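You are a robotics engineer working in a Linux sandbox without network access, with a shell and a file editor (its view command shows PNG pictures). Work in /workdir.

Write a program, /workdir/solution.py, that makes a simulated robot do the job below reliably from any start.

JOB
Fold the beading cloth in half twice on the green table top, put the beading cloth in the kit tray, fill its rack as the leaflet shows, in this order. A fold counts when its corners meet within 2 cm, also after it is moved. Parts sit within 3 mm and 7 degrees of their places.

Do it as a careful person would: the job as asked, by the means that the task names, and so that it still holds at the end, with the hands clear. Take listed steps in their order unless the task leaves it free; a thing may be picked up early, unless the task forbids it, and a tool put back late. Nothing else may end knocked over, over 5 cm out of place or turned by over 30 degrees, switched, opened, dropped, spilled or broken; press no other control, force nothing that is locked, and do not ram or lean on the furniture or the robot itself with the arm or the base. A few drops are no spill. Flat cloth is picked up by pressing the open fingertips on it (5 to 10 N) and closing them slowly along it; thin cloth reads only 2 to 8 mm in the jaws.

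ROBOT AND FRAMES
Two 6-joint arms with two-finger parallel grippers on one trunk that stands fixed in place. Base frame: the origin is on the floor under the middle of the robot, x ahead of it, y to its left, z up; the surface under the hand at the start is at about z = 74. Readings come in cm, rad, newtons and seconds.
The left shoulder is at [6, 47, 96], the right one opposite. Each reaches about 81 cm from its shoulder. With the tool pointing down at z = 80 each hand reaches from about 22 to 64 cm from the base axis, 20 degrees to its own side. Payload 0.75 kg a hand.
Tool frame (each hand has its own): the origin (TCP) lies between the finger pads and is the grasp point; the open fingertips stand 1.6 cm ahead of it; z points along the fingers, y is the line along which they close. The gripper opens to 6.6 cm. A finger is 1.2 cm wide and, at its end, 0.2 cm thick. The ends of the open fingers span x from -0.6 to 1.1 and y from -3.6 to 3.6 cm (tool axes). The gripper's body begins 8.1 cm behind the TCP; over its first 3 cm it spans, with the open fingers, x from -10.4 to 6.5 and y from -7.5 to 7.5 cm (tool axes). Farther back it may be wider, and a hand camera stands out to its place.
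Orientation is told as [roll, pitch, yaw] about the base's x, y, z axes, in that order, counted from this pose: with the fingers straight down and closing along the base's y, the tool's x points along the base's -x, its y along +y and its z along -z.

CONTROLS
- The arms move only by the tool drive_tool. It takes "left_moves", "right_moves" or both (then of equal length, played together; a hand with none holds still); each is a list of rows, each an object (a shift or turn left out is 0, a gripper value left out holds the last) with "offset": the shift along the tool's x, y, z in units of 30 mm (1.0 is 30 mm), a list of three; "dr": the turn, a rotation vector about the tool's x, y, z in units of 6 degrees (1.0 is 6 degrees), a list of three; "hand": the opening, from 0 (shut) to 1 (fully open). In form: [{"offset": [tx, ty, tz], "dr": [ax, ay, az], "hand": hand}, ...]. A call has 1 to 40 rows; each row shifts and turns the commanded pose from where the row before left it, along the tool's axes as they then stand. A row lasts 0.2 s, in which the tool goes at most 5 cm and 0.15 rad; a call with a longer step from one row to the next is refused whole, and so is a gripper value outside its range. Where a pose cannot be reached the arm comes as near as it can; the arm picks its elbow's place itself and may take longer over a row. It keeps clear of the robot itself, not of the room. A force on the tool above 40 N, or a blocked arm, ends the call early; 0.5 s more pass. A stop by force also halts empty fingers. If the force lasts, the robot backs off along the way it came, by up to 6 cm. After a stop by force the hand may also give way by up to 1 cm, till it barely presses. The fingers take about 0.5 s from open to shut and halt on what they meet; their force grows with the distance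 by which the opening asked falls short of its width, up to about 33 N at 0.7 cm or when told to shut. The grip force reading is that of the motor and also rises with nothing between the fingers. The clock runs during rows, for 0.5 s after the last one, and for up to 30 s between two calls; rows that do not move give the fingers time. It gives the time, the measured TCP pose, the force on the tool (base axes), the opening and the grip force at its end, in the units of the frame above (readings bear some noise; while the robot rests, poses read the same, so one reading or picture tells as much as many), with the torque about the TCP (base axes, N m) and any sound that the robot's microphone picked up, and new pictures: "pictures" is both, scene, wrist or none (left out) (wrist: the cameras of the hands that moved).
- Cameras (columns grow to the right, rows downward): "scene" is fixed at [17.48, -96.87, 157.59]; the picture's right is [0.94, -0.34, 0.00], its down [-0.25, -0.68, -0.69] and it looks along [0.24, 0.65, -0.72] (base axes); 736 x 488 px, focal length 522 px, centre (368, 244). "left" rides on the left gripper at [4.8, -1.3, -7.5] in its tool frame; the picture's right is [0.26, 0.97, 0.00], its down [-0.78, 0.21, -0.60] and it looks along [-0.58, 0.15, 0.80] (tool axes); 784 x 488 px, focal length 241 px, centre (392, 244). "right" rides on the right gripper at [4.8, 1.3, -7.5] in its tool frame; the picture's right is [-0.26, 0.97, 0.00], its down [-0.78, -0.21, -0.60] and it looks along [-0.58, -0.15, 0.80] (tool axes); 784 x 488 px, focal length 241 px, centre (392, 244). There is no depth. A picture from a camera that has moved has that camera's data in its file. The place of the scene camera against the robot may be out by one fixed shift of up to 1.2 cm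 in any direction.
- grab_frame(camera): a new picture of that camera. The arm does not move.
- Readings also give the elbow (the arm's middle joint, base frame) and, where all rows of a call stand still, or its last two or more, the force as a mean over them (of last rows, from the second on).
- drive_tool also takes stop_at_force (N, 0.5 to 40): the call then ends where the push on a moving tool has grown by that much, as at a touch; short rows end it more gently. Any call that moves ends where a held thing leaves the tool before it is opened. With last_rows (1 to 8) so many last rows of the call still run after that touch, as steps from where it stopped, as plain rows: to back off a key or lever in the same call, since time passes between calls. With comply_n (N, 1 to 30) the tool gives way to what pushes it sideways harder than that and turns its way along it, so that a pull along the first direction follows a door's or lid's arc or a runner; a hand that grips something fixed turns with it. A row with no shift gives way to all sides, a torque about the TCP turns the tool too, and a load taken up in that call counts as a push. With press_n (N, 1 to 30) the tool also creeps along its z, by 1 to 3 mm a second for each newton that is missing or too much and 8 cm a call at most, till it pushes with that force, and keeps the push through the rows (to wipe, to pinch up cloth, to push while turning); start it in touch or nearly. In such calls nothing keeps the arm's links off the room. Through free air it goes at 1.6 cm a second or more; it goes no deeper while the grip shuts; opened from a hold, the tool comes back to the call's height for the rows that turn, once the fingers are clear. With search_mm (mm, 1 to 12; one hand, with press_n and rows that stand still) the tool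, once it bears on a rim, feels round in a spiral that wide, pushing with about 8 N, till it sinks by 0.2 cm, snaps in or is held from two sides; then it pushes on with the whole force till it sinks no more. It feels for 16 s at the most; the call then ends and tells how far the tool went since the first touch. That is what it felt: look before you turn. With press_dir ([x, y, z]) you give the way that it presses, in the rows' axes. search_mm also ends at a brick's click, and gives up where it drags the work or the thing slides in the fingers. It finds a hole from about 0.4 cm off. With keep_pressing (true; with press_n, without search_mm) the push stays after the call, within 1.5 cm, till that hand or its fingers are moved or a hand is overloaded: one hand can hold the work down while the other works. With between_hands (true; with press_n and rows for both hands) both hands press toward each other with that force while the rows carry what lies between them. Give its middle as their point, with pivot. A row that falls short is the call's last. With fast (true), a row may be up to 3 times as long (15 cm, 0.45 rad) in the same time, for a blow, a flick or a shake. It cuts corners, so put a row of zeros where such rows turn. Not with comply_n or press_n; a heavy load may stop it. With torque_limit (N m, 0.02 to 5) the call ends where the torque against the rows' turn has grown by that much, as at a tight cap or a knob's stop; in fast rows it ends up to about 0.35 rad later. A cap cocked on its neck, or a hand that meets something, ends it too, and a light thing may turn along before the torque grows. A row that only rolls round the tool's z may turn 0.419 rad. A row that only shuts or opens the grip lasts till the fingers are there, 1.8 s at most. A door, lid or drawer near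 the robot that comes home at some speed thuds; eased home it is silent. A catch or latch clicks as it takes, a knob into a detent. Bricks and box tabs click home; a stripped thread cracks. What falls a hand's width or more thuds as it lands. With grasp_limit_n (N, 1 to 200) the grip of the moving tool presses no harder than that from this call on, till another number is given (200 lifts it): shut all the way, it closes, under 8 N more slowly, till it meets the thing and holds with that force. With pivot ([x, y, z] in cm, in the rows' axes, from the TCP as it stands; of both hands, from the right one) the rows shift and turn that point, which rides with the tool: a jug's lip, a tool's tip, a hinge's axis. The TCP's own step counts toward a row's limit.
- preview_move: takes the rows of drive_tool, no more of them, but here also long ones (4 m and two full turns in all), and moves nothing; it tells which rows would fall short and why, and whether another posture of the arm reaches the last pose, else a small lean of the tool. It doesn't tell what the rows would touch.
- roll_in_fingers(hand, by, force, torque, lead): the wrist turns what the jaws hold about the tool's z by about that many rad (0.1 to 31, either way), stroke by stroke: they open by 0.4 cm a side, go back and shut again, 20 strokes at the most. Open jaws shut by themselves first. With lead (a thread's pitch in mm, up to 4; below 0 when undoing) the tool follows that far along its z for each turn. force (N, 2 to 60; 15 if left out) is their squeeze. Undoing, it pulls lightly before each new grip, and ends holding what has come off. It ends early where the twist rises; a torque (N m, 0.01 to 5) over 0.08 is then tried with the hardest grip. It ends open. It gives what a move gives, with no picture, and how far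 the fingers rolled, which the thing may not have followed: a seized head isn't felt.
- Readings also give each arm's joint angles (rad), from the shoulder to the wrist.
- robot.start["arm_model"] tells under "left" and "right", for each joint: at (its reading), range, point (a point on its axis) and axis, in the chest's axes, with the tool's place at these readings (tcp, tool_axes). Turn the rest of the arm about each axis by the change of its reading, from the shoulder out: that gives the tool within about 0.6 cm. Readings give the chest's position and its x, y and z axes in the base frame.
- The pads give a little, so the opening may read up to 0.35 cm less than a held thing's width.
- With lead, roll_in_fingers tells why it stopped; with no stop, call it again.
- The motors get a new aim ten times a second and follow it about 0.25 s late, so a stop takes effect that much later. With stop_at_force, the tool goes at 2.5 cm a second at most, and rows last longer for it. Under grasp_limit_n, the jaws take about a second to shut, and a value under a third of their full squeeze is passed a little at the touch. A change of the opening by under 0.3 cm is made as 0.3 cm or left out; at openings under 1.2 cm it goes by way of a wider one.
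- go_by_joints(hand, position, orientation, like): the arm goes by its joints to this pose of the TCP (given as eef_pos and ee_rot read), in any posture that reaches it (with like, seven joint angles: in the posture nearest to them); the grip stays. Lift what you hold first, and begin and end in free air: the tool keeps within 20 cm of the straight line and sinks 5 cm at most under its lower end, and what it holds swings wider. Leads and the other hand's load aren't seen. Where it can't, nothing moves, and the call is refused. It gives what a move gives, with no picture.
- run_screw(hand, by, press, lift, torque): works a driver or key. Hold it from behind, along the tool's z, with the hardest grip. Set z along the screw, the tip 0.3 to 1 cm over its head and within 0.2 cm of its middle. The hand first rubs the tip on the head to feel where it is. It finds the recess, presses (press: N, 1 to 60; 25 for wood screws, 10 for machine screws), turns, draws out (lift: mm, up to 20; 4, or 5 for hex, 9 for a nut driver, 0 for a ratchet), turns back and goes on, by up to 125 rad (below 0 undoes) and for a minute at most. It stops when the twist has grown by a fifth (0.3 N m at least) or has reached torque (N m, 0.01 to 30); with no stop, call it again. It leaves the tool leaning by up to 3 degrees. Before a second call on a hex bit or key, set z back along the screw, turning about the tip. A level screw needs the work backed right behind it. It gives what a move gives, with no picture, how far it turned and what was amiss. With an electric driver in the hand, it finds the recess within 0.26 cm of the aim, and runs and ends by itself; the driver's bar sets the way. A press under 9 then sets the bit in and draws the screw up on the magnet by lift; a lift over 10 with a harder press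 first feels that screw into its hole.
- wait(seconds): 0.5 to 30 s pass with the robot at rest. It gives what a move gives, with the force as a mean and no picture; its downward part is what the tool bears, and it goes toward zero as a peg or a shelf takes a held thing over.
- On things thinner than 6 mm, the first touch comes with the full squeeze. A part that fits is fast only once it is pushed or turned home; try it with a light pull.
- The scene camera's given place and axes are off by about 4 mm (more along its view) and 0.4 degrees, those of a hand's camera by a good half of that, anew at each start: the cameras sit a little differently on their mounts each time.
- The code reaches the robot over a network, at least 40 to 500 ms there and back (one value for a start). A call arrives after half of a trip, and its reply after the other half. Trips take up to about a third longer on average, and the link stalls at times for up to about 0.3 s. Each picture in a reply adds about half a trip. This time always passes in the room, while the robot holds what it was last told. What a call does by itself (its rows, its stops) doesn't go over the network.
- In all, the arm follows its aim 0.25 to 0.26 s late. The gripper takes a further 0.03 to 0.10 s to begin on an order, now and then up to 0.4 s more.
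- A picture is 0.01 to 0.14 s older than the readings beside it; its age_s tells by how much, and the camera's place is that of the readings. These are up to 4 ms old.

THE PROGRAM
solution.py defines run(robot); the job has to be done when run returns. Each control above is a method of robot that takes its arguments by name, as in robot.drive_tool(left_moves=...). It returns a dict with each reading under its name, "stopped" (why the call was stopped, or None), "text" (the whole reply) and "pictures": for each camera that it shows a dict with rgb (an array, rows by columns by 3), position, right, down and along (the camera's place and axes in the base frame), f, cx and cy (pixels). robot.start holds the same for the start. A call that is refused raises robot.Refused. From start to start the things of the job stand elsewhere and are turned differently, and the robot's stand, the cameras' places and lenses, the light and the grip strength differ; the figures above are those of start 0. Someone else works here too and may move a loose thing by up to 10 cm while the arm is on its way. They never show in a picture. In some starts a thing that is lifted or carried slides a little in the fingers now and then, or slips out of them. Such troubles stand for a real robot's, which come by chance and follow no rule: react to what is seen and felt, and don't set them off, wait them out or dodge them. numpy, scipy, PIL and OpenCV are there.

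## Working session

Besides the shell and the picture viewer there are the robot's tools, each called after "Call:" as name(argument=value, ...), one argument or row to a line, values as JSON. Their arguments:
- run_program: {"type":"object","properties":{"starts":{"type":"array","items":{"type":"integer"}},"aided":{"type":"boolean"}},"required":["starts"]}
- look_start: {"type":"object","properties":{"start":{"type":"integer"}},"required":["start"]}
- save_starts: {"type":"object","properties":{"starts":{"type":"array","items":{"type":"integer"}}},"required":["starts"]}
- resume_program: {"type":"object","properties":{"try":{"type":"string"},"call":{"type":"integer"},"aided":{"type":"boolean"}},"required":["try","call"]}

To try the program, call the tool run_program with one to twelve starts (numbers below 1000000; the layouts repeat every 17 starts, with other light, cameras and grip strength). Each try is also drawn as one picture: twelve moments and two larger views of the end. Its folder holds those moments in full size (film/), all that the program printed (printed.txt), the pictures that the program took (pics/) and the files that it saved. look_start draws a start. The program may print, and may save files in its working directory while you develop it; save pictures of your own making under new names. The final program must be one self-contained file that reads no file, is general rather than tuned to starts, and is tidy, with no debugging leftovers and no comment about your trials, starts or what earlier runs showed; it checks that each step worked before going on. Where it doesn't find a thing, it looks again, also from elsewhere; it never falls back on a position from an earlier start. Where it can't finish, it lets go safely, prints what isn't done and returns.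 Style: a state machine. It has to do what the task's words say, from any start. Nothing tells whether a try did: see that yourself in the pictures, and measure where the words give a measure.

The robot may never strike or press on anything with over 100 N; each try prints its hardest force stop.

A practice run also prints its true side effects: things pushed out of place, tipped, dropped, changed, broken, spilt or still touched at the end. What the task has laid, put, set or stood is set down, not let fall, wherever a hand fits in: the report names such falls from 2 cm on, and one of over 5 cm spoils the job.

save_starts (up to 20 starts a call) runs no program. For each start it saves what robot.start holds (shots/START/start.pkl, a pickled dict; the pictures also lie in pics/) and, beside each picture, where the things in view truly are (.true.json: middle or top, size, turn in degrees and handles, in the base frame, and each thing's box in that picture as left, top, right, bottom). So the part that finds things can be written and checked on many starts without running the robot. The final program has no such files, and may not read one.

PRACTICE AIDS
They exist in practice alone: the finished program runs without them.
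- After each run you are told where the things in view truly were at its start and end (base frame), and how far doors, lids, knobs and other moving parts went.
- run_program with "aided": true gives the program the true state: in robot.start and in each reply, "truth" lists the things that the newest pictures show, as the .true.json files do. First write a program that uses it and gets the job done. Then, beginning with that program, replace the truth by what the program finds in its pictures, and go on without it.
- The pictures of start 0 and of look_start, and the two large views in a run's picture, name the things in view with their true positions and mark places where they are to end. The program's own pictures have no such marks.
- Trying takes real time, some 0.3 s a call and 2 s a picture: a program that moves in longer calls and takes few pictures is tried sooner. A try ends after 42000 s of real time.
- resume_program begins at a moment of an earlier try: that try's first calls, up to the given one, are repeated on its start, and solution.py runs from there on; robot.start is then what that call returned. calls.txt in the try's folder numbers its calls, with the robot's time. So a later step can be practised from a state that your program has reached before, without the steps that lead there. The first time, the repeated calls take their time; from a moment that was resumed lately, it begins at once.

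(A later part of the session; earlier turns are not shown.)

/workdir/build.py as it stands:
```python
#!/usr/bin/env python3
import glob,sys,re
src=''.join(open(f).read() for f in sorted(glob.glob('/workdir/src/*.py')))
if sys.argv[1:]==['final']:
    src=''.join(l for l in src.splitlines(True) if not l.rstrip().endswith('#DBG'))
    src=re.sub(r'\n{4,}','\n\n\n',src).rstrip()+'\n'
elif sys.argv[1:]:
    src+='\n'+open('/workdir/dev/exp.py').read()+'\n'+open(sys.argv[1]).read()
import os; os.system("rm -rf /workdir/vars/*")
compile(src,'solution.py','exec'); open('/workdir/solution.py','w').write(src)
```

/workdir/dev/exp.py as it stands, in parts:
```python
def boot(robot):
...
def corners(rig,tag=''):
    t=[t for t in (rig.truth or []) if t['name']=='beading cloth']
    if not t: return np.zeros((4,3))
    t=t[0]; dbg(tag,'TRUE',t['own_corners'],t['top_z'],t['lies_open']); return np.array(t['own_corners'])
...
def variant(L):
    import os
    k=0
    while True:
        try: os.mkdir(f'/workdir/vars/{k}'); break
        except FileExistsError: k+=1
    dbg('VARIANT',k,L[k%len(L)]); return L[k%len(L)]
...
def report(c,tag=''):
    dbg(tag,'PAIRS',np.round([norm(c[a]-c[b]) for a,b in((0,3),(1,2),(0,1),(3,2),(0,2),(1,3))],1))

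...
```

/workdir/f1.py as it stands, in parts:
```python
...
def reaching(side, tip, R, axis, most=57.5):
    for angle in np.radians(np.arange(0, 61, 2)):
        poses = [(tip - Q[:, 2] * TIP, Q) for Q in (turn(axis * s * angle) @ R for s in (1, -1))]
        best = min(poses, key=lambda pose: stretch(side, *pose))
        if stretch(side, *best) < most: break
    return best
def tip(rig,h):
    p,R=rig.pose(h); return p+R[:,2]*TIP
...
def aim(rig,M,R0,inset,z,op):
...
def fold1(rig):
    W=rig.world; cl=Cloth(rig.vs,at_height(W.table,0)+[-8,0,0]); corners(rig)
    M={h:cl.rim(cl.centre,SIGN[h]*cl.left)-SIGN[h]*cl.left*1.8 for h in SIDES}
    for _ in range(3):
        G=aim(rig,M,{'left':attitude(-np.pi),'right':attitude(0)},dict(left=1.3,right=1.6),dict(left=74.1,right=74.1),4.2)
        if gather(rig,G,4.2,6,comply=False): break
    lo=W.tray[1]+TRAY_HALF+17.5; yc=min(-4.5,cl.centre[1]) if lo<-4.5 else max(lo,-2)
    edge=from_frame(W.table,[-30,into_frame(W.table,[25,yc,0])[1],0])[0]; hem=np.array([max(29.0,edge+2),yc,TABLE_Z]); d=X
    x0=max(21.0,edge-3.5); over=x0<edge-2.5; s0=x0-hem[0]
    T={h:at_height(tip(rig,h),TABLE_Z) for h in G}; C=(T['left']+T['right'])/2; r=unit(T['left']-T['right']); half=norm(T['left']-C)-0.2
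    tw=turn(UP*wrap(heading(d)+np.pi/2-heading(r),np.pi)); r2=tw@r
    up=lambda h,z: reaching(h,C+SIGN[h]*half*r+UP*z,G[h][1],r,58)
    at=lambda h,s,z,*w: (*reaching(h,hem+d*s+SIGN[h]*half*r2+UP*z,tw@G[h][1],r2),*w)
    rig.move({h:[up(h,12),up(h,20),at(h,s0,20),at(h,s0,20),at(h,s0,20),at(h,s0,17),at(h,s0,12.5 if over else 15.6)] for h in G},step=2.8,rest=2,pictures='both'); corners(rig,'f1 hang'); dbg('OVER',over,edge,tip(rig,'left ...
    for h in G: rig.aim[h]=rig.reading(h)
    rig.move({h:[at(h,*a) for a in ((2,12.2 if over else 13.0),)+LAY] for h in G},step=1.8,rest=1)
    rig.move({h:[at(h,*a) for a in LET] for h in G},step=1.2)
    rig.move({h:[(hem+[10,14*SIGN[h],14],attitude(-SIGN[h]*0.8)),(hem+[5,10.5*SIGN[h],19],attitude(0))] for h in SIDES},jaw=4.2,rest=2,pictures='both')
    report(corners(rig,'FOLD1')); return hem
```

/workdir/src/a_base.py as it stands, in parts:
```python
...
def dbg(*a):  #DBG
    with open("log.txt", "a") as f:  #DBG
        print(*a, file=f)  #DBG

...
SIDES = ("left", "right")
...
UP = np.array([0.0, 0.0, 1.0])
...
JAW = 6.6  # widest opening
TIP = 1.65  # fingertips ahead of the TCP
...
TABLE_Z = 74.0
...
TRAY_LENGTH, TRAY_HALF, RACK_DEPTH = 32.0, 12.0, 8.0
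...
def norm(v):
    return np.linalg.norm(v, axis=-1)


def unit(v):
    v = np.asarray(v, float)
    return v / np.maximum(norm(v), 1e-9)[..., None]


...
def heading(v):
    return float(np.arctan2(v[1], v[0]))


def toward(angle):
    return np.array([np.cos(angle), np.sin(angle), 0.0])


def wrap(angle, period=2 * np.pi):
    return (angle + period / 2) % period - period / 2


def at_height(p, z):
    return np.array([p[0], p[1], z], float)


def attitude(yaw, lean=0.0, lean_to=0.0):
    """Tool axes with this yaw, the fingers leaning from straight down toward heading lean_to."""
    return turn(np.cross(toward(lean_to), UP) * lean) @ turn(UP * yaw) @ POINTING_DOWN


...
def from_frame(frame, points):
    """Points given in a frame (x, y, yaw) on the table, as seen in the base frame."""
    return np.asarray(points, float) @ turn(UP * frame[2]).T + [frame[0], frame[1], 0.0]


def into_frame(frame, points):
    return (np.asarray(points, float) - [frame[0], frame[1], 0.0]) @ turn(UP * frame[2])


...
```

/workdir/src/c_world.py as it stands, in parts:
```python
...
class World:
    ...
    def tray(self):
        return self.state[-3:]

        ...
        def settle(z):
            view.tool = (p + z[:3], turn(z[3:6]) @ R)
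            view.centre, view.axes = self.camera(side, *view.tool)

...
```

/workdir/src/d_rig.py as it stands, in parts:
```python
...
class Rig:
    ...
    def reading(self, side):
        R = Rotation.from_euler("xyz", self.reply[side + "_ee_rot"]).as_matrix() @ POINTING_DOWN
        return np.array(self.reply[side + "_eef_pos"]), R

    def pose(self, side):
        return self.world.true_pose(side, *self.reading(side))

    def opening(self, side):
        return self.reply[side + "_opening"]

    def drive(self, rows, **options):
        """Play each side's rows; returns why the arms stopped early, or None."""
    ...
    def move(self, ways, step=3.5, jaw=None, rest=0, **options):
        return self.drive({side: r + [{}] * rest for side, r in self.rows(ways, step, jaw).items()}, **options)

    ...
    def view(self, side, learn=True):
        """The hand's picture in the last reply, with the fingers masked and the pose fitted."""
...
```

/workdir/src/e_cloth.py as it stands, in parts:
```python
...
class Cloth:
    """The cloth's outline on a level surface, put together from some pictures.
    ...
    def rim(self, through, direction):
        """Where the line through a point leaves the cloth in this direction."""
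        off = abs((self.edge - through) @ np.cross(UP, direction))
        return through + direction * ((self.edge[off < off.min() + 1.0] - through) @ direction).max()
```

View /workdir/v/a.png

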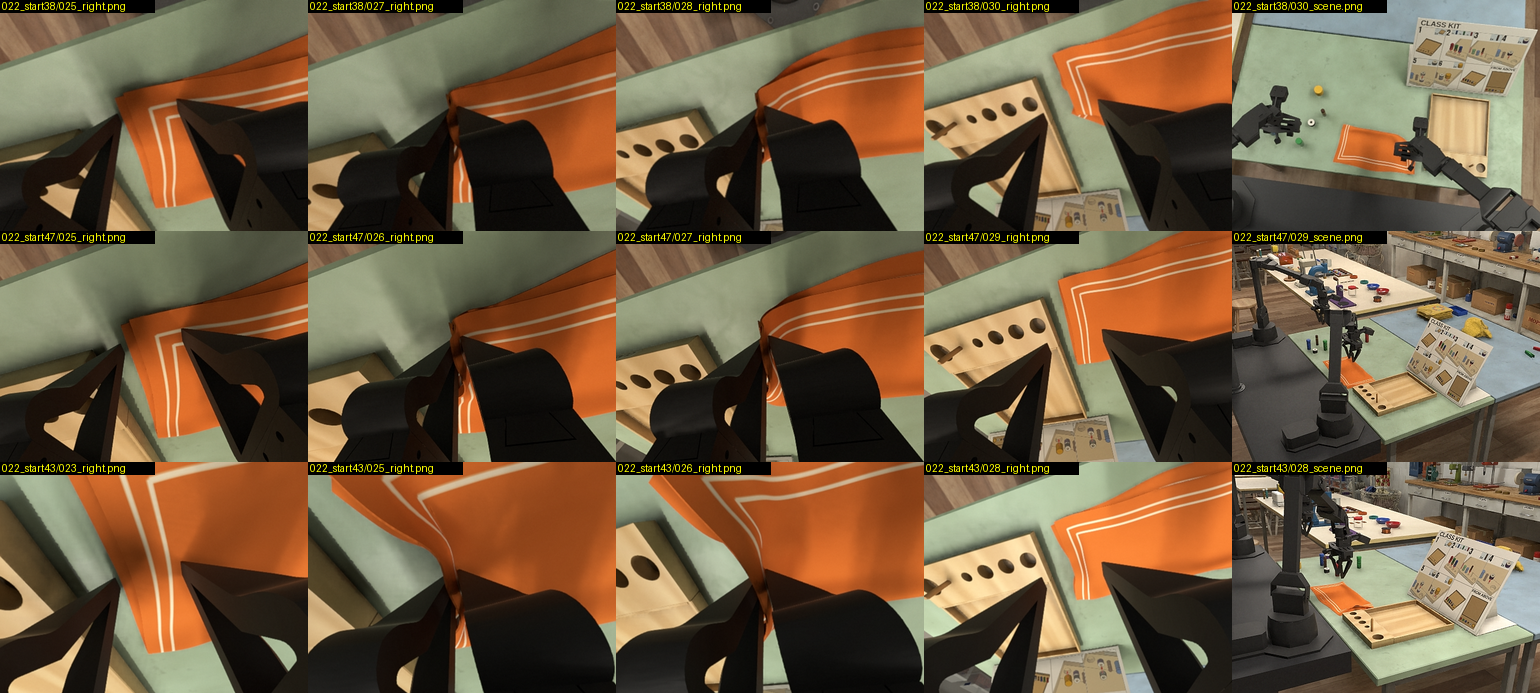

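```bash
cd /workdir && sed -i 's/hem=np.array(\[max(29.0,edge+2),yc,TABLE_Z\])/hem=np.array([max(29.0,edge+4.5),yc,TABLE_Z])/' f1.py && cp f1.py e16.py && cat >> e16.py <<'E'
def nip(rig,edge,inward,outer,op,force,lean,level=True,side='right'):
    R=attitude(heading(inward)-np.pi/2,np.radians(lean),heading(inward)); p=at_height(edge+inward*(outer+op/2),TABLE_Z+0.15)-R[:,2]*TIP
    rig.move({side:[(p+UP*4,R)]},jaw=op)
    rig.settle({side:(p+UP*1.1,R)},within=0.2,tries=3); dn=(R.T@-UP).tolist()
    rig.drive({side:[{}]*(4 if level else 7)},press_n=force,press_dir=dn)
    if level: rig.drive({side:[{}]*6},press_n=force,comply_n=1,press_dir=dn,pictures='wrist')
    p0,R0=rig.pose(side); ws=np.linspace(op,1.15,int((op-1.15)/0.33)+1); d=(ws[0]-ws[1])/2*(R.T@inward)/3
    rows=[{'hand':float(w)/JAW,'offset':d.tolist(),'dr':[0,0,0.1*(-1)**i]} for i,w in enumerate(ws[1:])]+[{'hand':0,'offset':(d/2).tolist(),'dr':[0,0,0.1*(-1)**i]} for i in range(6)]
    rig.drive({side:rows},press_n=force,press_dir=dn,pictures='both'); p1,R1=rig.pose(side)
    r=dict(out=(p0+R0[:,2]*TIP-edge)@inward-op/2,z=p0[2]-TIP-74,r0=np.degrees(R0[2,1]),r1=np.degrees(R1[2,1]),mv=(p1-p0)@inward,o=rig.opening(side))
    dbg('NIP',' '.join(f'{a} {b:.2f}' for a,b in r.items())); return r['out']+op
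def fold2(rig,hem,S):
    W=rig.world; vs={h:rig.view(h) for h in SIDES}; c=Cloth(vs.values(),hem+X*8,span=26,z=74.3); dbg('own',c.corners[:,:2].ravel(),c.sure)
    ey=unit(c.corners[0]-c.corners[1]); ex=np.cross(ey,UP); R=attitude(heading(ex)); v=vs['right']
    cr=Cloth([v],hem+X*8,span=26,z=74.2); B=cr.corners[1]; dbg('ownB',B,cr.sure)
    P=cr.rim(B+ex*S+ey*5,-ey); rig.move({'left':[(np.array([33,28,96.]),attitude(0))],'right':[(P+ey*2+UP*9,R)]})
    d=nip(rig,P,ey,-0.7,4.8,12,2.5); corners(rig,'pinch2')
    T=at_height(tip(rig,'right'),TABLE_Z); yL=max(W.tray[1]+TRAY_HALF+17.5,0.0); s=max(0,T[1]+32.2-d-yL)
    at=lambda O,a,z,*w: (*reaching('right',O+ey*a+UP*z,R,ex),*w)
    rig.move({'right':[at(T,1,4),at(T,4-s/2,9),at(T,7-s,12),at(T,12-s,13)]},step=2,rest=2,pictures='both'); tr=corners(rig,'top2')
    v=rig.view('right'); c=Cloth([v],hem+X*8,span=26,z=74.3); dbg('ownF',c.corners[:,:2].ravel(),c.sure)
    A=c.corners[0]
    if not c.sure[0] or norm((A-tr[0])[:2])>1.5: A=np.array([min(tr[[0,3],0]),max(tr[[0,3],1]),74]); dbg('USING TRUTH')
    e2=unit(at_height(A-(T+ey*(12-s)-ex*S),0)+ey*8); ey=unit(ey+np.cross(UP,ey)*np.clip((A-T+ex*S)@np.cross(UP,ey)/26,-.2,.2)); ex=np.cross(ey,UP); R=attitude(heading(ex))
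    Gl=at_height(A+ex*(S-0.35)-ey*(d-0.3),TABLE_Z); dbg('GOAL',Gl,A,np.degrees(heading(ex)))
    rig.move({'right':[at(Gl,-8,9)]},step=2,rest=1,pictures='both'); rig.view('right'); rig.aim['right']=rig.reading('right')
    rig.move({'right':[at(Gl,-2,3.6),at(Gl,0,1.6)]},step=1.5,rest=1,pictures='both'); dbg('TIP',tip(rig,'right'),Gl); corners(rig,'down2')
    rig.move({'right':[at(Gl,0.6,1.6,1.5),at(Gl,1.8,1.6,3.5),at(Gl,1.8,1.6,3.5),at(Gl,6,1.6,3.5),at(Gl,6.5,8,3.5)]},step=1.2)
    rig.move({'right':[at(Gl+ex*(9-S),-6,15,4.2)]},rest=2,pictures='both'); report(corners(rig,'FOLD2'))
    return Gl+ex*(8-S)
def carry(rig,Gl,V):
    W=rig.world; tx,ty=toward(W.tray[2]),toward(W.tray[2]+np.pi/2)
    c=Cloth([rig.view('right')],Gl,span=22,z=75.0); dbg('ownQ',c.corners[:,:2].ravel(),c.sure,c.size,c.area); ex,ey=c.ahead,c.left
    if V=='u': d=nip(rig,c.rim(c.centre,-ey),ey,-0.8,5.2,12,4.5)-0.5
    if V=='v': d=nip(rig,c.rim(c.centre,-ey),ey,-0.8,4.2,8,9,level=False)-1.3
    report(corners(rig,'pinch3')); T=at_height(tip(rig,'right'),TABLE_Z)
    def w(p,z,a,lean=0.35,*o):
        R=attitude(a,lean,a+np.pi/2); return (p+UP*z-R[:,2]*TIP,R,*o)
    E=from_frame(W.tray,[20,-8.7+d,TABLE_Z]); K=E+ty*17+tx*0.5; a=np.clip(wrap(heading(K-T)+np.pi/2),-0.6,0.6); a0=W.tray[2]
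    rig.move({'right':[w(T,4,heading(ex)),w(T+(K-T)*0.4,7,a*0.6),w(K,7,a*0.4)]},step=2,rest=1,pictures='both'); report(corners(rig,'carry'))
    rig.move({'right':[w(E+ty*10,6.5,a0),w(E+ty*4,5,a0)]},step=2,rest=1); rig.aim['right']=rig.reading('right')
    rig.move({'right':[w(E,2.2,a0,0.2)]},step=1.5,rest=1,pictures='both'); report(corners(rig,'over'))
    rig.move({'right':[w(E-ty*0.3,2.0,a0,.2,1.6),w(E-ty*1.0,2.0,a0,.2,3.4),w(E-ty*2,4,a0,.2,4),w(E-ty*3,9,a0,.2,4)]},step=1.2)
    rig.move({'right':[(from_frame(W.tray,[18,-2,91.5]),attitude(0))]},rest=2,pictures='both'); t=corners(rig,'END'); report(t); rig.view('right'); dbg('INTRAY',into_frame(W.tray,t)[:,:2].ravel())
def main(robot):
    V=variant([(s,c) for c in 'uv' for s in (3,5,8)])
    rig=boot(robot); hem=fold1(rig); Gl=fold2(rig,hem,V[0]); carry(rig,Gl,V[1])
E
./build.py e16.py
```

```text
(no output)
```

Call:
run_program(
  starts=[34,35,36,37,38,39,40,44,45,46,47,48],
  aided=true,
)

```text
start 34: the program ran to its end; ended at 89 s after 35 calls; force stops 0; side effects: none; picture: runs/023_start34/film.png
truly, at the start (base frame, cm): beading cloth middle [44.0, -3.5, 74.1], its own corners [[25.8, 11.6, 74.1], [28.9, -20.6, 74.1], [61.1, -18.0, 74.1], [58.0, 14.2, 74.1]], 100% lying open; green table top top [54.5, -2.0, 74.0], turned -90.0 degrees; kit tray top [50.0, -35.5, 74.5], turned -90.0 degrees; sample tube middle [43.9, 29.5, 77.2], turned -24.0 degrees; sample tube middle [60.3, 28.6, 77.2], turned 61.0 degrees; sample tube middle [33.1, 22.4, 77.2], turned 148.0 degrees; needle case middle [43.4, 19.3, 77.2], turned -96.0 degrees; thread bobbin middle [27.0, 18.9, 75.1], turned 99.0 degrees; thread bobbin middle [48.9, 23.3, 75.1], turned 152.0 degrees; beeswax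 cake middle [55.8, 21.7, 75.7], turned -166.0 degrees; kit tray middle [46.0, -35.5, 77.5], turned -90.0 degrees
truly, at the end (base frame, cm): beading cloth middle [48.9, -36.7, 75.1], its own corners [[40.8, -28.7, 74.7], [41.3, -29.0, 75.1], [41.7, -30.4, 76.0], [41.4, -29.0, 74.6]], 26% lying open; green table top top [54.5, -2.0, 74.0], turned -90.0 degrees; kit tray top [50.0, -35.5, 74.5], turned -90.0 degrees; sample tube middle [43.9, 29.5, 77.2], turned -24.0 degrees; sample tube middle [60.3, 28.6, 77.2], turned 61.0 degrees; sample tube middle [33.1, 22.4, 77.2], turned 148.0 degrees; needle case middle [43.4, 19.3, 77.2], turned -96.0 degrees; thread bobbin middle [27.0, 18.9, 75.1], turned 99.0 degrees; thread bobbin middle [48.9, 23.3, 75.1], turned 152.0 degrees; beeswax cake middle [55.8, 21.7, 75.7], turned -166.0 degrees; kit tray middle [46.0, -35.5, 77.5], turned -90.0 degrees; leaflet middle [74.0, -37.3, 87.3], turned -91.0 degrees

start 35: the program ran to its end; ended at 87 s after 36 calls; force stops 0; side effects: none; picture: runs/023_start35/film.png
truly, at the start (base frame, cm): beading cloth middle [43.1, -0.8, 74.1], its own corners [[25.3, 14.8, 74.1], [27.6, -17.5, 74.1], [59.9, -15.7, 74.1], [57.5, 16.5, 74.1]], 100% lying open; green table top top [54.5, -2.0, 74.0], turned -90.0 degrees; kit tray top [50.0, -35.5, 74.5], turned -90.0 degrees; sample tube middle [45.4, 28.0, 77.2], turned -21.0 degrees; sample tube middle [46.6, 37.7, 77.2], turned -137.0 degrees; sample tube middle [60.1, 34.9, 77.2], turned 57.0 degrees; needle case middle [29.8, 27.4, 77.2], turned -75.0 degrees; thread bobbin middle [39.8, 34.6, 75.1], turned -140.0 degrees; thread bobbin middle [30.2, 40.5, 75.1], turned 169.0 degrees; beeswax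 cake middle [35.4, 22.7, 75.7], turned -44.0 degrees; kit tray middle [46.0, -35.5, 77.5], turned -90.0 degrees
truly, at the end (base frame, cm): beading cloth middle [49.8, -35.4, 75.2], its own corners [[43.4, -26.8, 74.8], [44.3, -26.4, 74.9], [44.3, -26.9, 75.8], [43.2, -26.8, 74.6]], 25% lying open; green table top top [54.5, -2.0, 74.0], turned -90.0 degrees; kit tray top [50.0, -35.5, 74.5], turned -90.0 degrees; sample tube middle [45.4, 28.0, 77.2], turned -21.0 degrees; sample tube middle [46.6, 37.7, 77.2], turned -137.0 degrees; sample tube middle [60.1, 34.9, 77.2], turned 57.0 degrees; needle case middle [29.8, 27.4, 77.2], turned -75.0 degrees; thread bobbin middle [39.8, 34.6, 75.1], turned -140.0 degrees; thread bobbin middle [30.2, 40.5, 75.1], turned 169.0 degrees; beeswax cake middle [35.4, 22.7, 75.7], turned -44.0 degrees; kit tray middle [46.0, -35.5, 77.5], turned -90.0 degrees; leaflet middle [74.1, -39.2, 87.3], turned -89.0 degrees

start 36: the program ran to its end; ended at 105 s after 36 calls; force stops 0; side effects: none; picture: runs/023_start36/film.png
truly, at the start (base frame, cm): beading cloth middle [38.9, 1.9, 74.1], its own corners [[21.8, 18.2, 74.1], [22.9, -14.2, 74.1], [55.2, -13.7, 74.1], [54.1, 18.6, 74.1]], 100% lying open; green table top top [49.5, 3.0, 74.0], turned -90.0 degrees; kit tray top [45.0, -30.5, 74.5], turned -90.0 degrees; sample tube middle [32.9, 26.0, 77.2], turned 72.0 degrees; sample tube middle [52.4, 30.8, 77.2], turned -77.0 degrees; sample tube middle [32.3, 40.4, 77.2], turned -54.0 degrees; needle case middle [37.2, 35.8, 77.2], turned -64.0 degrees; thread bobbin middle [37.5, 29.0, 75.1], turned 85.0 degrees; thread bobbin middle [44.9, 41.6, 75.1], turned 65.0 degrees; beeswax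 cake middle [36.6, 55.4, 75.7], turned 62.0 degrees; kit tray middle [41.0, -30.5, 77.5], turned -90.0 degrees
truly, at the end (base frame, cm): beading cloth middle [44.6, -31.5, 75.1], its own corners [[36.6, -23.1, 74.7], [37.6, -23.3, 75.1], [38.2, -24.8, 76.1], [37.2, -23.6, 74.6]], 27% lying open; green table top top [49.5, 3.0, 74.0], turned -90.0 degrees; kit tray top [45.0, -30.5, 74.5], turned -90.0 degrees; sample tube middle [32.9, 26.0, 77.2], turned 72.0 degrees; sample tube middle [52.4, 30.8, 77.2], turned -77.0 degrees; sample tube middle [32.3, 40.4, 77.2], turned -54.0 degrees; needle case middle [37.2, 35.8, 77.2], turned -64.0 degrees; thread bobbin middle [37.5, 29.0, 75.1], turned 85.0 degrees; thread bobbin middle [44.9, 41.6, 75.1], turned 65.0 degrees; beeswax cake middle [36.6, 55.4, 75.7], turned 62.0 degrees; kit tray middle [41.0, -30.5, 77.5], turned -90.0 degrees; leaflet middle [69.4, -31.2, 87.3], turned -91.0 degrees

start 37: the program ran to its end; ended at 87 s after 35 calls; force stops 0; side effects: none; picture: runs/023_start37/film.png
truly, at the start (base frame, cm): beading cloth middle [45.4, -3.2, 74.1], its own corners [[26.7, 11.4, 74.1], [30.9, -20.7, 74.1], [63.0, -17.2, 74.1], [58.8, 14.9, 74.1]], 100% lying open; green table top top [54.5, -2.0, 74.0], turned -90.0 degrees; kit tray top [50.0, -35.5, 74.5], turned -90.0 degrees; sample tube middle [42.2, 32.1, 77.2], turned 40.0 degrees; sample tube middle [35.0, 19.2, 77.2], turned -174.0 degrees; sample tube middle [40.8, 19.1, 77.2], turned 44.0 degrees; needle case middle [33.6, 35.0, 77.2], turned -117.0 degrees; thread bobbin middle [35.0, 44.6, 75.1], turned 138.0 degrees; thread bobbin middle [48.4, 41.5, 75.1], turned -67.0 degrees; beeswax cake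 middle [30.6, 26.5, 75.7], turned -24.0 degrees; kit tray middle [46.0, -35.5, 77.5], turned -90.0 degrees
truly, at the end (base frame, cm): beading cloth middle [49.0, -36.3, 75.0], its own corners [[40.0, -29.2, 74.8], [40.6, -29.8, 74.9], [40.2, -30.8, 75.1], [40.6, -29.5, 74.6]], 27% lying open; green table top top [54.5, -2.0, 74.0], turned -90.0 degrees; kit tray top [50.0, -35.5, 74.5], turned -90.0 degrees; sample tube middle [42.2, 32.1, 77.2], turned 40.0 degrees; sample tube middle [35.0, 19.2, 77.2], turned -174.0 degrees; sample tube middle [40.8, 19.1, 77.2], turned 44.0 degrees; needle case middle [33.6, 35.0, 77.2], turned -117.0 degrees; thread bobbin middle [35.0, 44.6, 75.1], turned 138.0 degrees; thread bobbin middle [48.4, 41.5, 75.1], turned -67.0 degrees; beeswax cake middle [30.6, 26.5, 75.7], turned -24.0 degrees; kit tray middle [46.0, -35.5, 77.5], turned -90.0 degrees; leaflet middle [74.9, -37.8, 87.3], turned -90.0 degrees

start 38: the program ran to its end; ended at 92 s after 38 calls; force stops 0; side effects: none; picture: runs/023_start38/film.png
truly, at the start (base frame, cm): beading cloth middle [44.9, -0.8, 74.1], its own corners [[27.8, 15.5, 74.1], [28.8, -16.8, 74.1], [61.1, -16.4, 74.1], [60.1, 15.9, 74.1]], 100% lying open; green table top top [54.5, -2.0, 74.0], turned -90.0 degrees; kit tray top [50.0, -35.5, 74.5], turned -90.0 degrees; sample tube middle [32.6, 49.4, 77.2], turned -91.0 degrees; sample tube middle [34.0, 26.2, 77.2], turned 34.0 degrees; sample tube middle [37.0, 38.4, 77.2], turned -169.0 degrees; needle case middle [47.4, 19.1, 77.2], turned -80.0 degrees; thread bobbin middle [37.8, 47.8, 75.1], turned -40.0 degrees; thread bobbin middle [43.0, 23.6, 75.1], turned -31.0 degrees; beeswax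 cake middle [56.9, 22.9, 75.7], turned -15.0 degrees; kit tray middle [46.0, -35.5, 77.5], turned -90.0 degrees
truly, at the end (base frame, cm): beading cloth middle [49.6, -36.0, 75.2], its own corners [[42.8, -27.0, 74.8], [43.2, -27.4, 75.2], [43.2, -28.9, 76.0], [43.2, -27.4, 74.6]], 26% lying open; green table top top [54.5, -2.0, 74.0], turned -90.0 degrees; kit tray top [50.0, -35.5, 74.5], turned -90.0 degrees; sample tube middle [32.6, 49.4, 77.2], turned -91.0 degrees; sample tube middle [34.0, 26.2, 77.2], turned 34.0 degrees; sample tube middle [37.0, 38.4, 77.2], turned -169.0 degrees; needle case middle [47.4, 19.1, 77.2], turned -80.0 degrees; thread bobbin middle [37.8, 47.8, 75.1], turned -40.0 degrees; thread bobbin middle [43.0, 23.6, 75.1], turned -31.0 degrees; beeswax cake middle [56.9, 22.9, 75.7], turned -15.0 degrees; kit tray middle [46.0, -35.5, 77.5], turned -90.0 degrees; leaflet middle [74.5, -33.6, 87.3], turned -89.0 degrees

start 39: the program ran to its end; ended at 87 s after 36 calls; force stops 0; side effects: none; picture: runs/023_start39/film.png
truly, at the start (base frame, cm): beading cloth middle [44.7, -4.2, 74.1], its own corners [[28.2, 12.7, 74.1], [28.1, -19.7, 74.1], [60.4, -20.3, 74.1], [60.5, 11.9, 74.1]], 100% lying open; green table top top [54.5, -2.0, 74.0], turned -90.0 degrees; kit tray top [50.0, -35.5, 74.5], turned -90.0 degrees; sample tube middle [61.6, 25.1, 77.2], turned -39.0 degrees; sample tube middle [36.2, 20.5, 77.2], turned -32.0 degrees; sample tube middle [34.7, 45.3, 77.2], turned -157.0 degrees; needle case middle [44.9, 35.3, 77.2], turned -100.0 degrees; thread bobbin middle [27.2, 17.8, 75.1], turned -12.0 degrees; thread bobbin middle [55.8, 37.7, 75.1], turned -144.0 degrees;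 beeswax cake middle [32.0, 28.9, 75.7], turned 170.0 degrees; kit tray middle [46.0, -35.5, 77.5], turned -90.0 degrees
truly, at the end (base frame, cm): beading cloth middle [49.2, -36.7, 75.1], its own corners [[41.3, -28.6, 74.8], [41.5, -29.1, 74.9], [41.8, -30.3, 76.1], [41.7, -28.9, 74.6]], 26% lying open; green table top top [54.5, -2.0, 74.0], turned -90.0 degrees; kit tray top [50.0, -35.5, 74.5], turned -90.0 degrees; sample tube middle [61.6, 25.1, 77.2], turned -39.0 degrees; sample tube middle [36.2, 20.5, 77.2], turned -32.0 degrees; sample tube middle [34.7, 45.3, 77.2], turned -157.0 degrees; needle case middle [44.9, 35.3, 77.2], turned -100.0 degrees; thread bobbin middle [27.2, 17.8, 75.1], turned -12.0 degrees; thread bobbin middle [55.8, 37.7, 75.1], turned -144.0 degrees; beeswax cake middle [32.0, 28.9, 75.7], turned 170.0 degrees; kit tray middle [46.0, -35.5, 77.5], turned -90.0 degrees; leaflet middle [74.2, -27.9, 87.3], turned -90.0 degrees

start 40: the program ran to its end; ended at 99 s after 37 calls; force stops 0; side effects: none; picture: runs/023_start40/film.png
truly, at the start (base frame, cm): beading cloth middle [49.6, 0.8, 74.1], its own corners [[32.3, 16.8, 74.1], [33.8, -15.5, 74.1], [66.1, -14.5, 74.1], [64.5, 17.7, 74.1]], 100% lying open; green table top top [59.5, 3.0, 74.0], turned -90.0 degrees; kit tray top [55.0, -30.5, 74.5], turned -90.0 degrees; sample tube middle [60.6, 35.7, 77.2], turned -172.0 degrees; sample tube middle [32.8, 32.9, 77.2], turned -83.0 degrees; sample tube middle [41.4, 51.8, 77.2], turned -52.0 degrees; needle case middle [38.1, 35.2, 77.2], turned -90.0 degrees; thread bobbin middle [56.8, 44.3, 75.1], turned 25.0 degrees; thread bobbin middle [52.5, 27.3, 75.1], turned -8.0 degrees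; beeswax cake middle [34.6, 40.2, 75.7], turned -114.0 degrees; kit tray middle [51.0, -30.5, 77.5], turned -90.0 degrees
truly, at the end (base frame, cm): beading cloth middle [54.5, -30.5, 75.2], its own corners [[46.5, -22.4, 74.8], [47.1, -22.6, 74.9], [47.1, -24.2, 75.8], [47.0, -23.0, 74.6]], 24% lying open; green table top top [59.5, 3.0, 74.0], turned -90.0 degrees; kit tray top [55.0, -30.5, 74.5], turned -90.0 degrees; sample tube middle [60.6, 35.7, 77.2], turned -172.0 degrees; sample tube middle [32.8, 32.9, 77.2], turned -83.0 degrees; sample tube middle [41.4, 51.8, 77.2], turned -52.0 degrees; needle case middle [38.1, 35.2, 77.2], turned -90.0 degrees; thread bobbin middle [56.8, 44.3, 75.1], turned 25.0 degrees; thread bobbin middle [52.5, 27.3, 75.1], turned -8.0 degrees; beeswax cake middle [34.6, 40.2, 75.7], turned -114.0 degrees; kit tray middle [51.0, -30.5, 77.5], turned -90.0 degrees; leaflet middle [78.8, -32.4, 87.3], turned -90.0 degrees

start 44: the program ran to its end; ended at 102 s after 41 calls; force stops 0; side effects: none; picture: runs/023_start44/film.png
truly, at the start (base frame, cm): beading cloth middle [51.6, 9.9, 74.1], its own corners [[33.6, 25.4, 74.1], [36.2, -6.9, 74.1], [68.5, -4.9, 74.1], [65.9, 27.3, 74.1]], 100% lying open; green table top top [59.5, 8.0, 74.0], turned -90.0 degrees; kit tray top [55.0, -25.5, 74.5], turned -90.0 degrees; sample tube middle [44.2, 35.5, 77.2], turned 123.0 degrees; sample tube middle [41.8, 28.5, 77.2], turned 164.0 degrees; sample tube middle [56.7, 31.7, 77.2], turned -134.0 degrees; needle case middle [33.1, 35.3, 77.2], turned -56.0 degrees; thread bobbin middle [35.2, 27.9, 75.1], turned 140.0 degrees; thread bobbin middle [59.7, 55.6, 75.1], turned 47.0 degrees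; beeswax cake middle [36.7, 45.4, 75.7], turned -88.0 degrees; kit tray middle [51.0, -25.5, 77.5], turned -90.0 degrees
truly, at the end (base frame, cm): beading cloth middle [54.5, -27.4, 75.1], its own corners [[46.7, -20.0, 74.7], [47.1, -19.2, 74.9], [47.4, -19.5, 75.2], [47.0, -19.9, 74.6]], 26% lying open; green table top top [59.5, 8.0, 74.0], turned -90.0 degrees; kit tray top [55.0, -25.5, 74.5], turned -90.0 degrees; sample tube middle [44.2, 35.5, 77.2], turned 123.0 degrees; sample tube middle [41.8, 28.5, 77.2], turned 164.0 degrees; sample tube middle [56.7, 31.7, 77.2], turned -134.0 degrees; needle case middle [33.1, 35.3, 77.2], turned -56.0 degrees; thread bobbin middle [35.2, 27.9, 75.1], turned 140.0 degrees; thread bobbin middle [59.7, 55.6, 75.1], turned 47.0 degrees; beeswax cake middle [36.7, 45.4, 75.7], turned -88.0 degrees; kit tray middle [51.0, -25.5, 77.5], turned -90.0 degrees; leaflet middle [79.0, -28.1, 87.3], turned -91.0 degrees

start 45: the program ran to its end; ended at 102 s after 37 calls; force stops 0; side effects: none; picture: runs/023_start45/film.png
truly, at the start (base frame, cm): beading cloth middle [49.6, 0.0, 74.1], its own corners [[32.2, 16.0, 74.1], [33.8, -16.3, 74.1], [66.1, -15.3, 74.1], [64.5, 16.9, 74.1]], 100% lying open; green table top top [59.5, -2.0, 74.0], turned -90.0 degrees; kit tray top [55.0, -35.5, 74.5], turned -90.0 degrees; sample tube middle [58.2, 32.4, 77.2], turned -90.0 degrees; sample tube middle [47.4, 26.0, 77.2], turned 60.0 degrees; sample tube middle [41.1, 42.5, 77.2], turned -151.0 degrees; needle case middle [42.4, 28.0, 77.2], turned -74.0 degrees; thread bobbin middle [36.5, 36.3, 75.1], turned 29.0 degrees; thread bobbin middle [63.4, 44.1, 75.1], turned 97.0 degrees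; beeswax cake middle [38.1, 26.0, 75.7], turned -96.0 degrees; kit tray middle [51.0, -35.5, 77.5], turned -90.0 degrees
truly, at the end (base frame, cm): beading cloth middle [53.3, -34.2, 75.0], its own corners [[45.1, -27.7, 74.8], [45.1, -25.0, 74.6], [44.3, -28.3, 75.0], [45.7, -28.3, 74.6]], 29% lying open; green table top top [59.5, -2.0, 74.0], turned -90.0 degrees; kit tray top [55.0, -35.5, 74.5], turned -90.0 degrees; sample tube middle [58.2, 32.4, 77.2], turned -90.0 degrees; sample tube middle [47.4, 26.0, 77.2], turned 60.0 degrees; sample tube middle [41.1, 42.5, 77.2], turned -151.0 degrees; needle case middle [42.4, 28.0, 77.2], turned -74.0 degrees; thread bobbin middle [36.5, 36.3, 75.1], turned 29.0 degrees; thread bobbin middle [63.4, 44.1, 75.1], turned 97.0 degrees; beeswax cake middle [38.1, 26.0, 75.7], turned -96.0 degrees; kit tray middle [51.0, -35.5, 77.5], turned -90.0 degrees; leaflet middle [79.9, -37.0, 87.3], turned -90.0 degrees

start 46: the program ran to its end; ended at 91 s after 37 calls; force stops 0; side effects: none; picture: runs/023_start46/film.png
truly, at the start (base frame, cm): beading cloth middle [38.5, -6.9, 74.1], its own corners [[20.7, 8.8, 74.1], [22.9, -23.5, 74.1], [55.2, -21.9, 74.1], [53.0, 10.3, 74.1]], 100% lying open; green table top top [49.5, -7.0, 74.0], turned -90.0 degrees; kit tray top [45.0, -40.5, 74.5], turned -90.0 degrees; sample tube middle [52.0, 35.1, 77.2], turned 145.0 degrees; sample tube middle [37.5, 31.7, 77.2], turned -78.0 degrees; sample tube middle [56.3, 22.1, 77.2], turned -84.0 degrees; needle case middle [26.5, 13.1, 77.2], turned -75.0 degrees; thread bobbin middle [36.5, 18.6, 75.1], turned 109.0 degrees; thread bobbin middle [37.9, 14.0, 75.1], turned 4.0 degrees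; beeswax cake middle [45.7, 24.8, 75.7], turned 29.0 degrees; kit tray middle [41.0, -40.5, 77.5], turned -90.0 degrees
truly, at the end (base frame, cm): beading cloth middle [44.4, -38.4, 75.2], its own corners [[38.2, -29.1, 76.5], [39.1, -29.2, 76.3], [38.1, -32.1, 75.7], [38.5, -29.1, 74.6]], 28% lying open; green table top top [49.5, -7.0, 74.0], turned -90.0 degrees; kit tray top [45.0, -40.5, 74.5], turned -90.0 degrees; sample tube middle [52.0, 35.1, 77.2], turned 145.0 degrees; sample tube middle [37.5, 31.7, 77.2], turned -78.0 degrees; sample tube middle [56.3, 22.1, 77.2], turned -84.0 degrees; needle case middle [26.5, 13.1, 77.2], turned -75.0 degrees; thread bobbin middle [36.5, 18.6, 75.1], turned 109.0 degrees; thread bobbin middle [37.9, 14.0, 75.1], turned 4.0 degrees; beeswax cake middle [45.7, 24.8, 75.7], turned 29.0 degrees; kit tray middle [41.0, -40.5, 77.5], turned -90.0 degrees; leaflet middle [69.3, -39.0, 87.3], turned -91.0 degrees

start 47: the program ran to its end; ended at 105 s after 38 calls; force stops 0; side effects: none; picture: runs/023_start47/film.png
truly, at the start (base frame, cm): beading cloth middle [46.6, 9.9, 74.1], its own corners [[28.6, 25.4, 74.1], [31.2, -6.9, 74.1], [63.5, -4.9, 74.1], [60.9, 27.3, 74.1]], 100% lying open; green table top top [54.5, 8.0, 74.0], turned -90.0 degrees; kit tray top [50.0, -25.5, 74.5], turned -90.0 degrees; sample tube middle [63.4, 32.3, 77.2], turned -65.0 degrees; sample tube middle [36.7, 34.4, 77.2], turned 143.0 degrees; sample tube middle [28.7, 40.2, 77.2], turned -104.0 degrees; needle case middle [35.3, 43.7, 77.2], turned -66.0 degrees; thread bobbin middle [43.2, 38.9, 75.1], turned -78.0 degrees; thread bobbin middle [30.2, 34.4, 75.1], turned 158.0 degrees;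 beeswax cake middle [59.2, 39.1, 75.7], turned -39.0 degrees; kit tray middle [46.0, -25.5, 77.5], turned -90.0 degrees
truly, at the end (base frame, cm): beading cloth middle [48.6, -26.0, 75.2], its own corners [[39.3, -20.4, 74.7], [39.4, -19.6, 74.9], [39.4, -20.7, 75.2], [40.1, -20.3, 74.6]], 26% lying open; green table top top [54.5, 8.0, 74.0], turned -90.0 degrees; kit tray top [50.0, -25.5, 74.5], turned -90.0 degrees; sample tube middle [63.4, 32.3, 77.2], turned -65.0 degrees; sample tube middle [36.7, 34.4, 77.2], turned 143.0 degrees; sample tube middle [28.7, 40.2, 77.2], turned -104.0 degrees; needle case middle [35.3, 43.7, 77.2], turned -66.0 degrees; thread bobbin middle [43.2, 38.9, 75.1], turned -78.0 degrees; thread bobbin middle [30.2, 34.4, 75.1], turned 158.0 degrees; beeswax cake middle [59.2, 39.1, 75.7], turned -39.0 degrees; kit tray middle [46.0, -25.5, 77.5], turned -90.0 degrees; leaflet middle [74.5, -28.5, 87.3], turned -89.0 degrees

start 48: the program ran to its end; ended at 92 s after 36 calls; force stops 0; side effects: none; picture: runs/023_start48/film.png
truly, at the start (base frame, cm): beading cloth middle [44.4, 4.0, 74.1], its own corners [[26.0, 18.9, 74.1], [29.6, -13.3, 74.1], [61.8, -10.2, 74.1], [58.1, 21.9, 74.1]], 100% lying open; green table top top [54.5, 3.0, 74.0], turned -90.0 degrees; kit tray top [50.0, -30.5, 74.5], turned -90.0 degrees; sample tube middle [50.7, 27.8, 77.2], turned 141.0 degrees; sample tube middle [29.4, 45.4, 77.2], turned 98.0 degrees; sample tube middle [34.8, 40.0, 77.2], turned -113.0 degrees; needle case middle [32.0, 23.4, 77.2], turned -117.0 degrees; thread bobbin middle [44.7, 44.1, 75.1], turned -136.0 degrees; thread bobbin middle [50.5, 37.8, 75.1], turned 80.0 degrees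; beeswax cake middle [37.8, 28.7, 75.7], turned 38.0 degrees; kit tray middle [46.0, -30.5, 77.5], turned -90.0 degrees
truly, at the end (base frame, cm): beading cloth middle [48.6, -31.8, 75.2], its own corners [[41.6, -22.5, 74.8], [42.0, -23.0, 75.2], [40.9, -26.7, 76.3], [41.9, -23.2, 74.6]], 28% lying open; green table top top [54.5, 3.0, 74.0], turned -90.0 degrees; kit tray top [50.1, -30.8, 74.5], turned -89.0 degrees; sample tube middle [50.7, 27.8, 77.2], turned 141.0 degrees; sample tube middle [29.4, 45.4, 77.2], turned 98.0 degrees; sample tube middle [34.8, 40.0, 77.2], turned -113.0 degrees; needle case middle [32.0, 23.4, 77.2], turned -117.0 degrees; thread bobbin middle [44.7, 44.1, 75.1], turned -136.0 degrees; beeswax cake middle [37.8, 28.7, 75.7], turned 38.0 degrees; kit tray middle [46.1, -30.9, 77.5], turned -89.0 degrees; leaflet middle [74.7, -32.8, 87.3], turned -90.0 degrees
```

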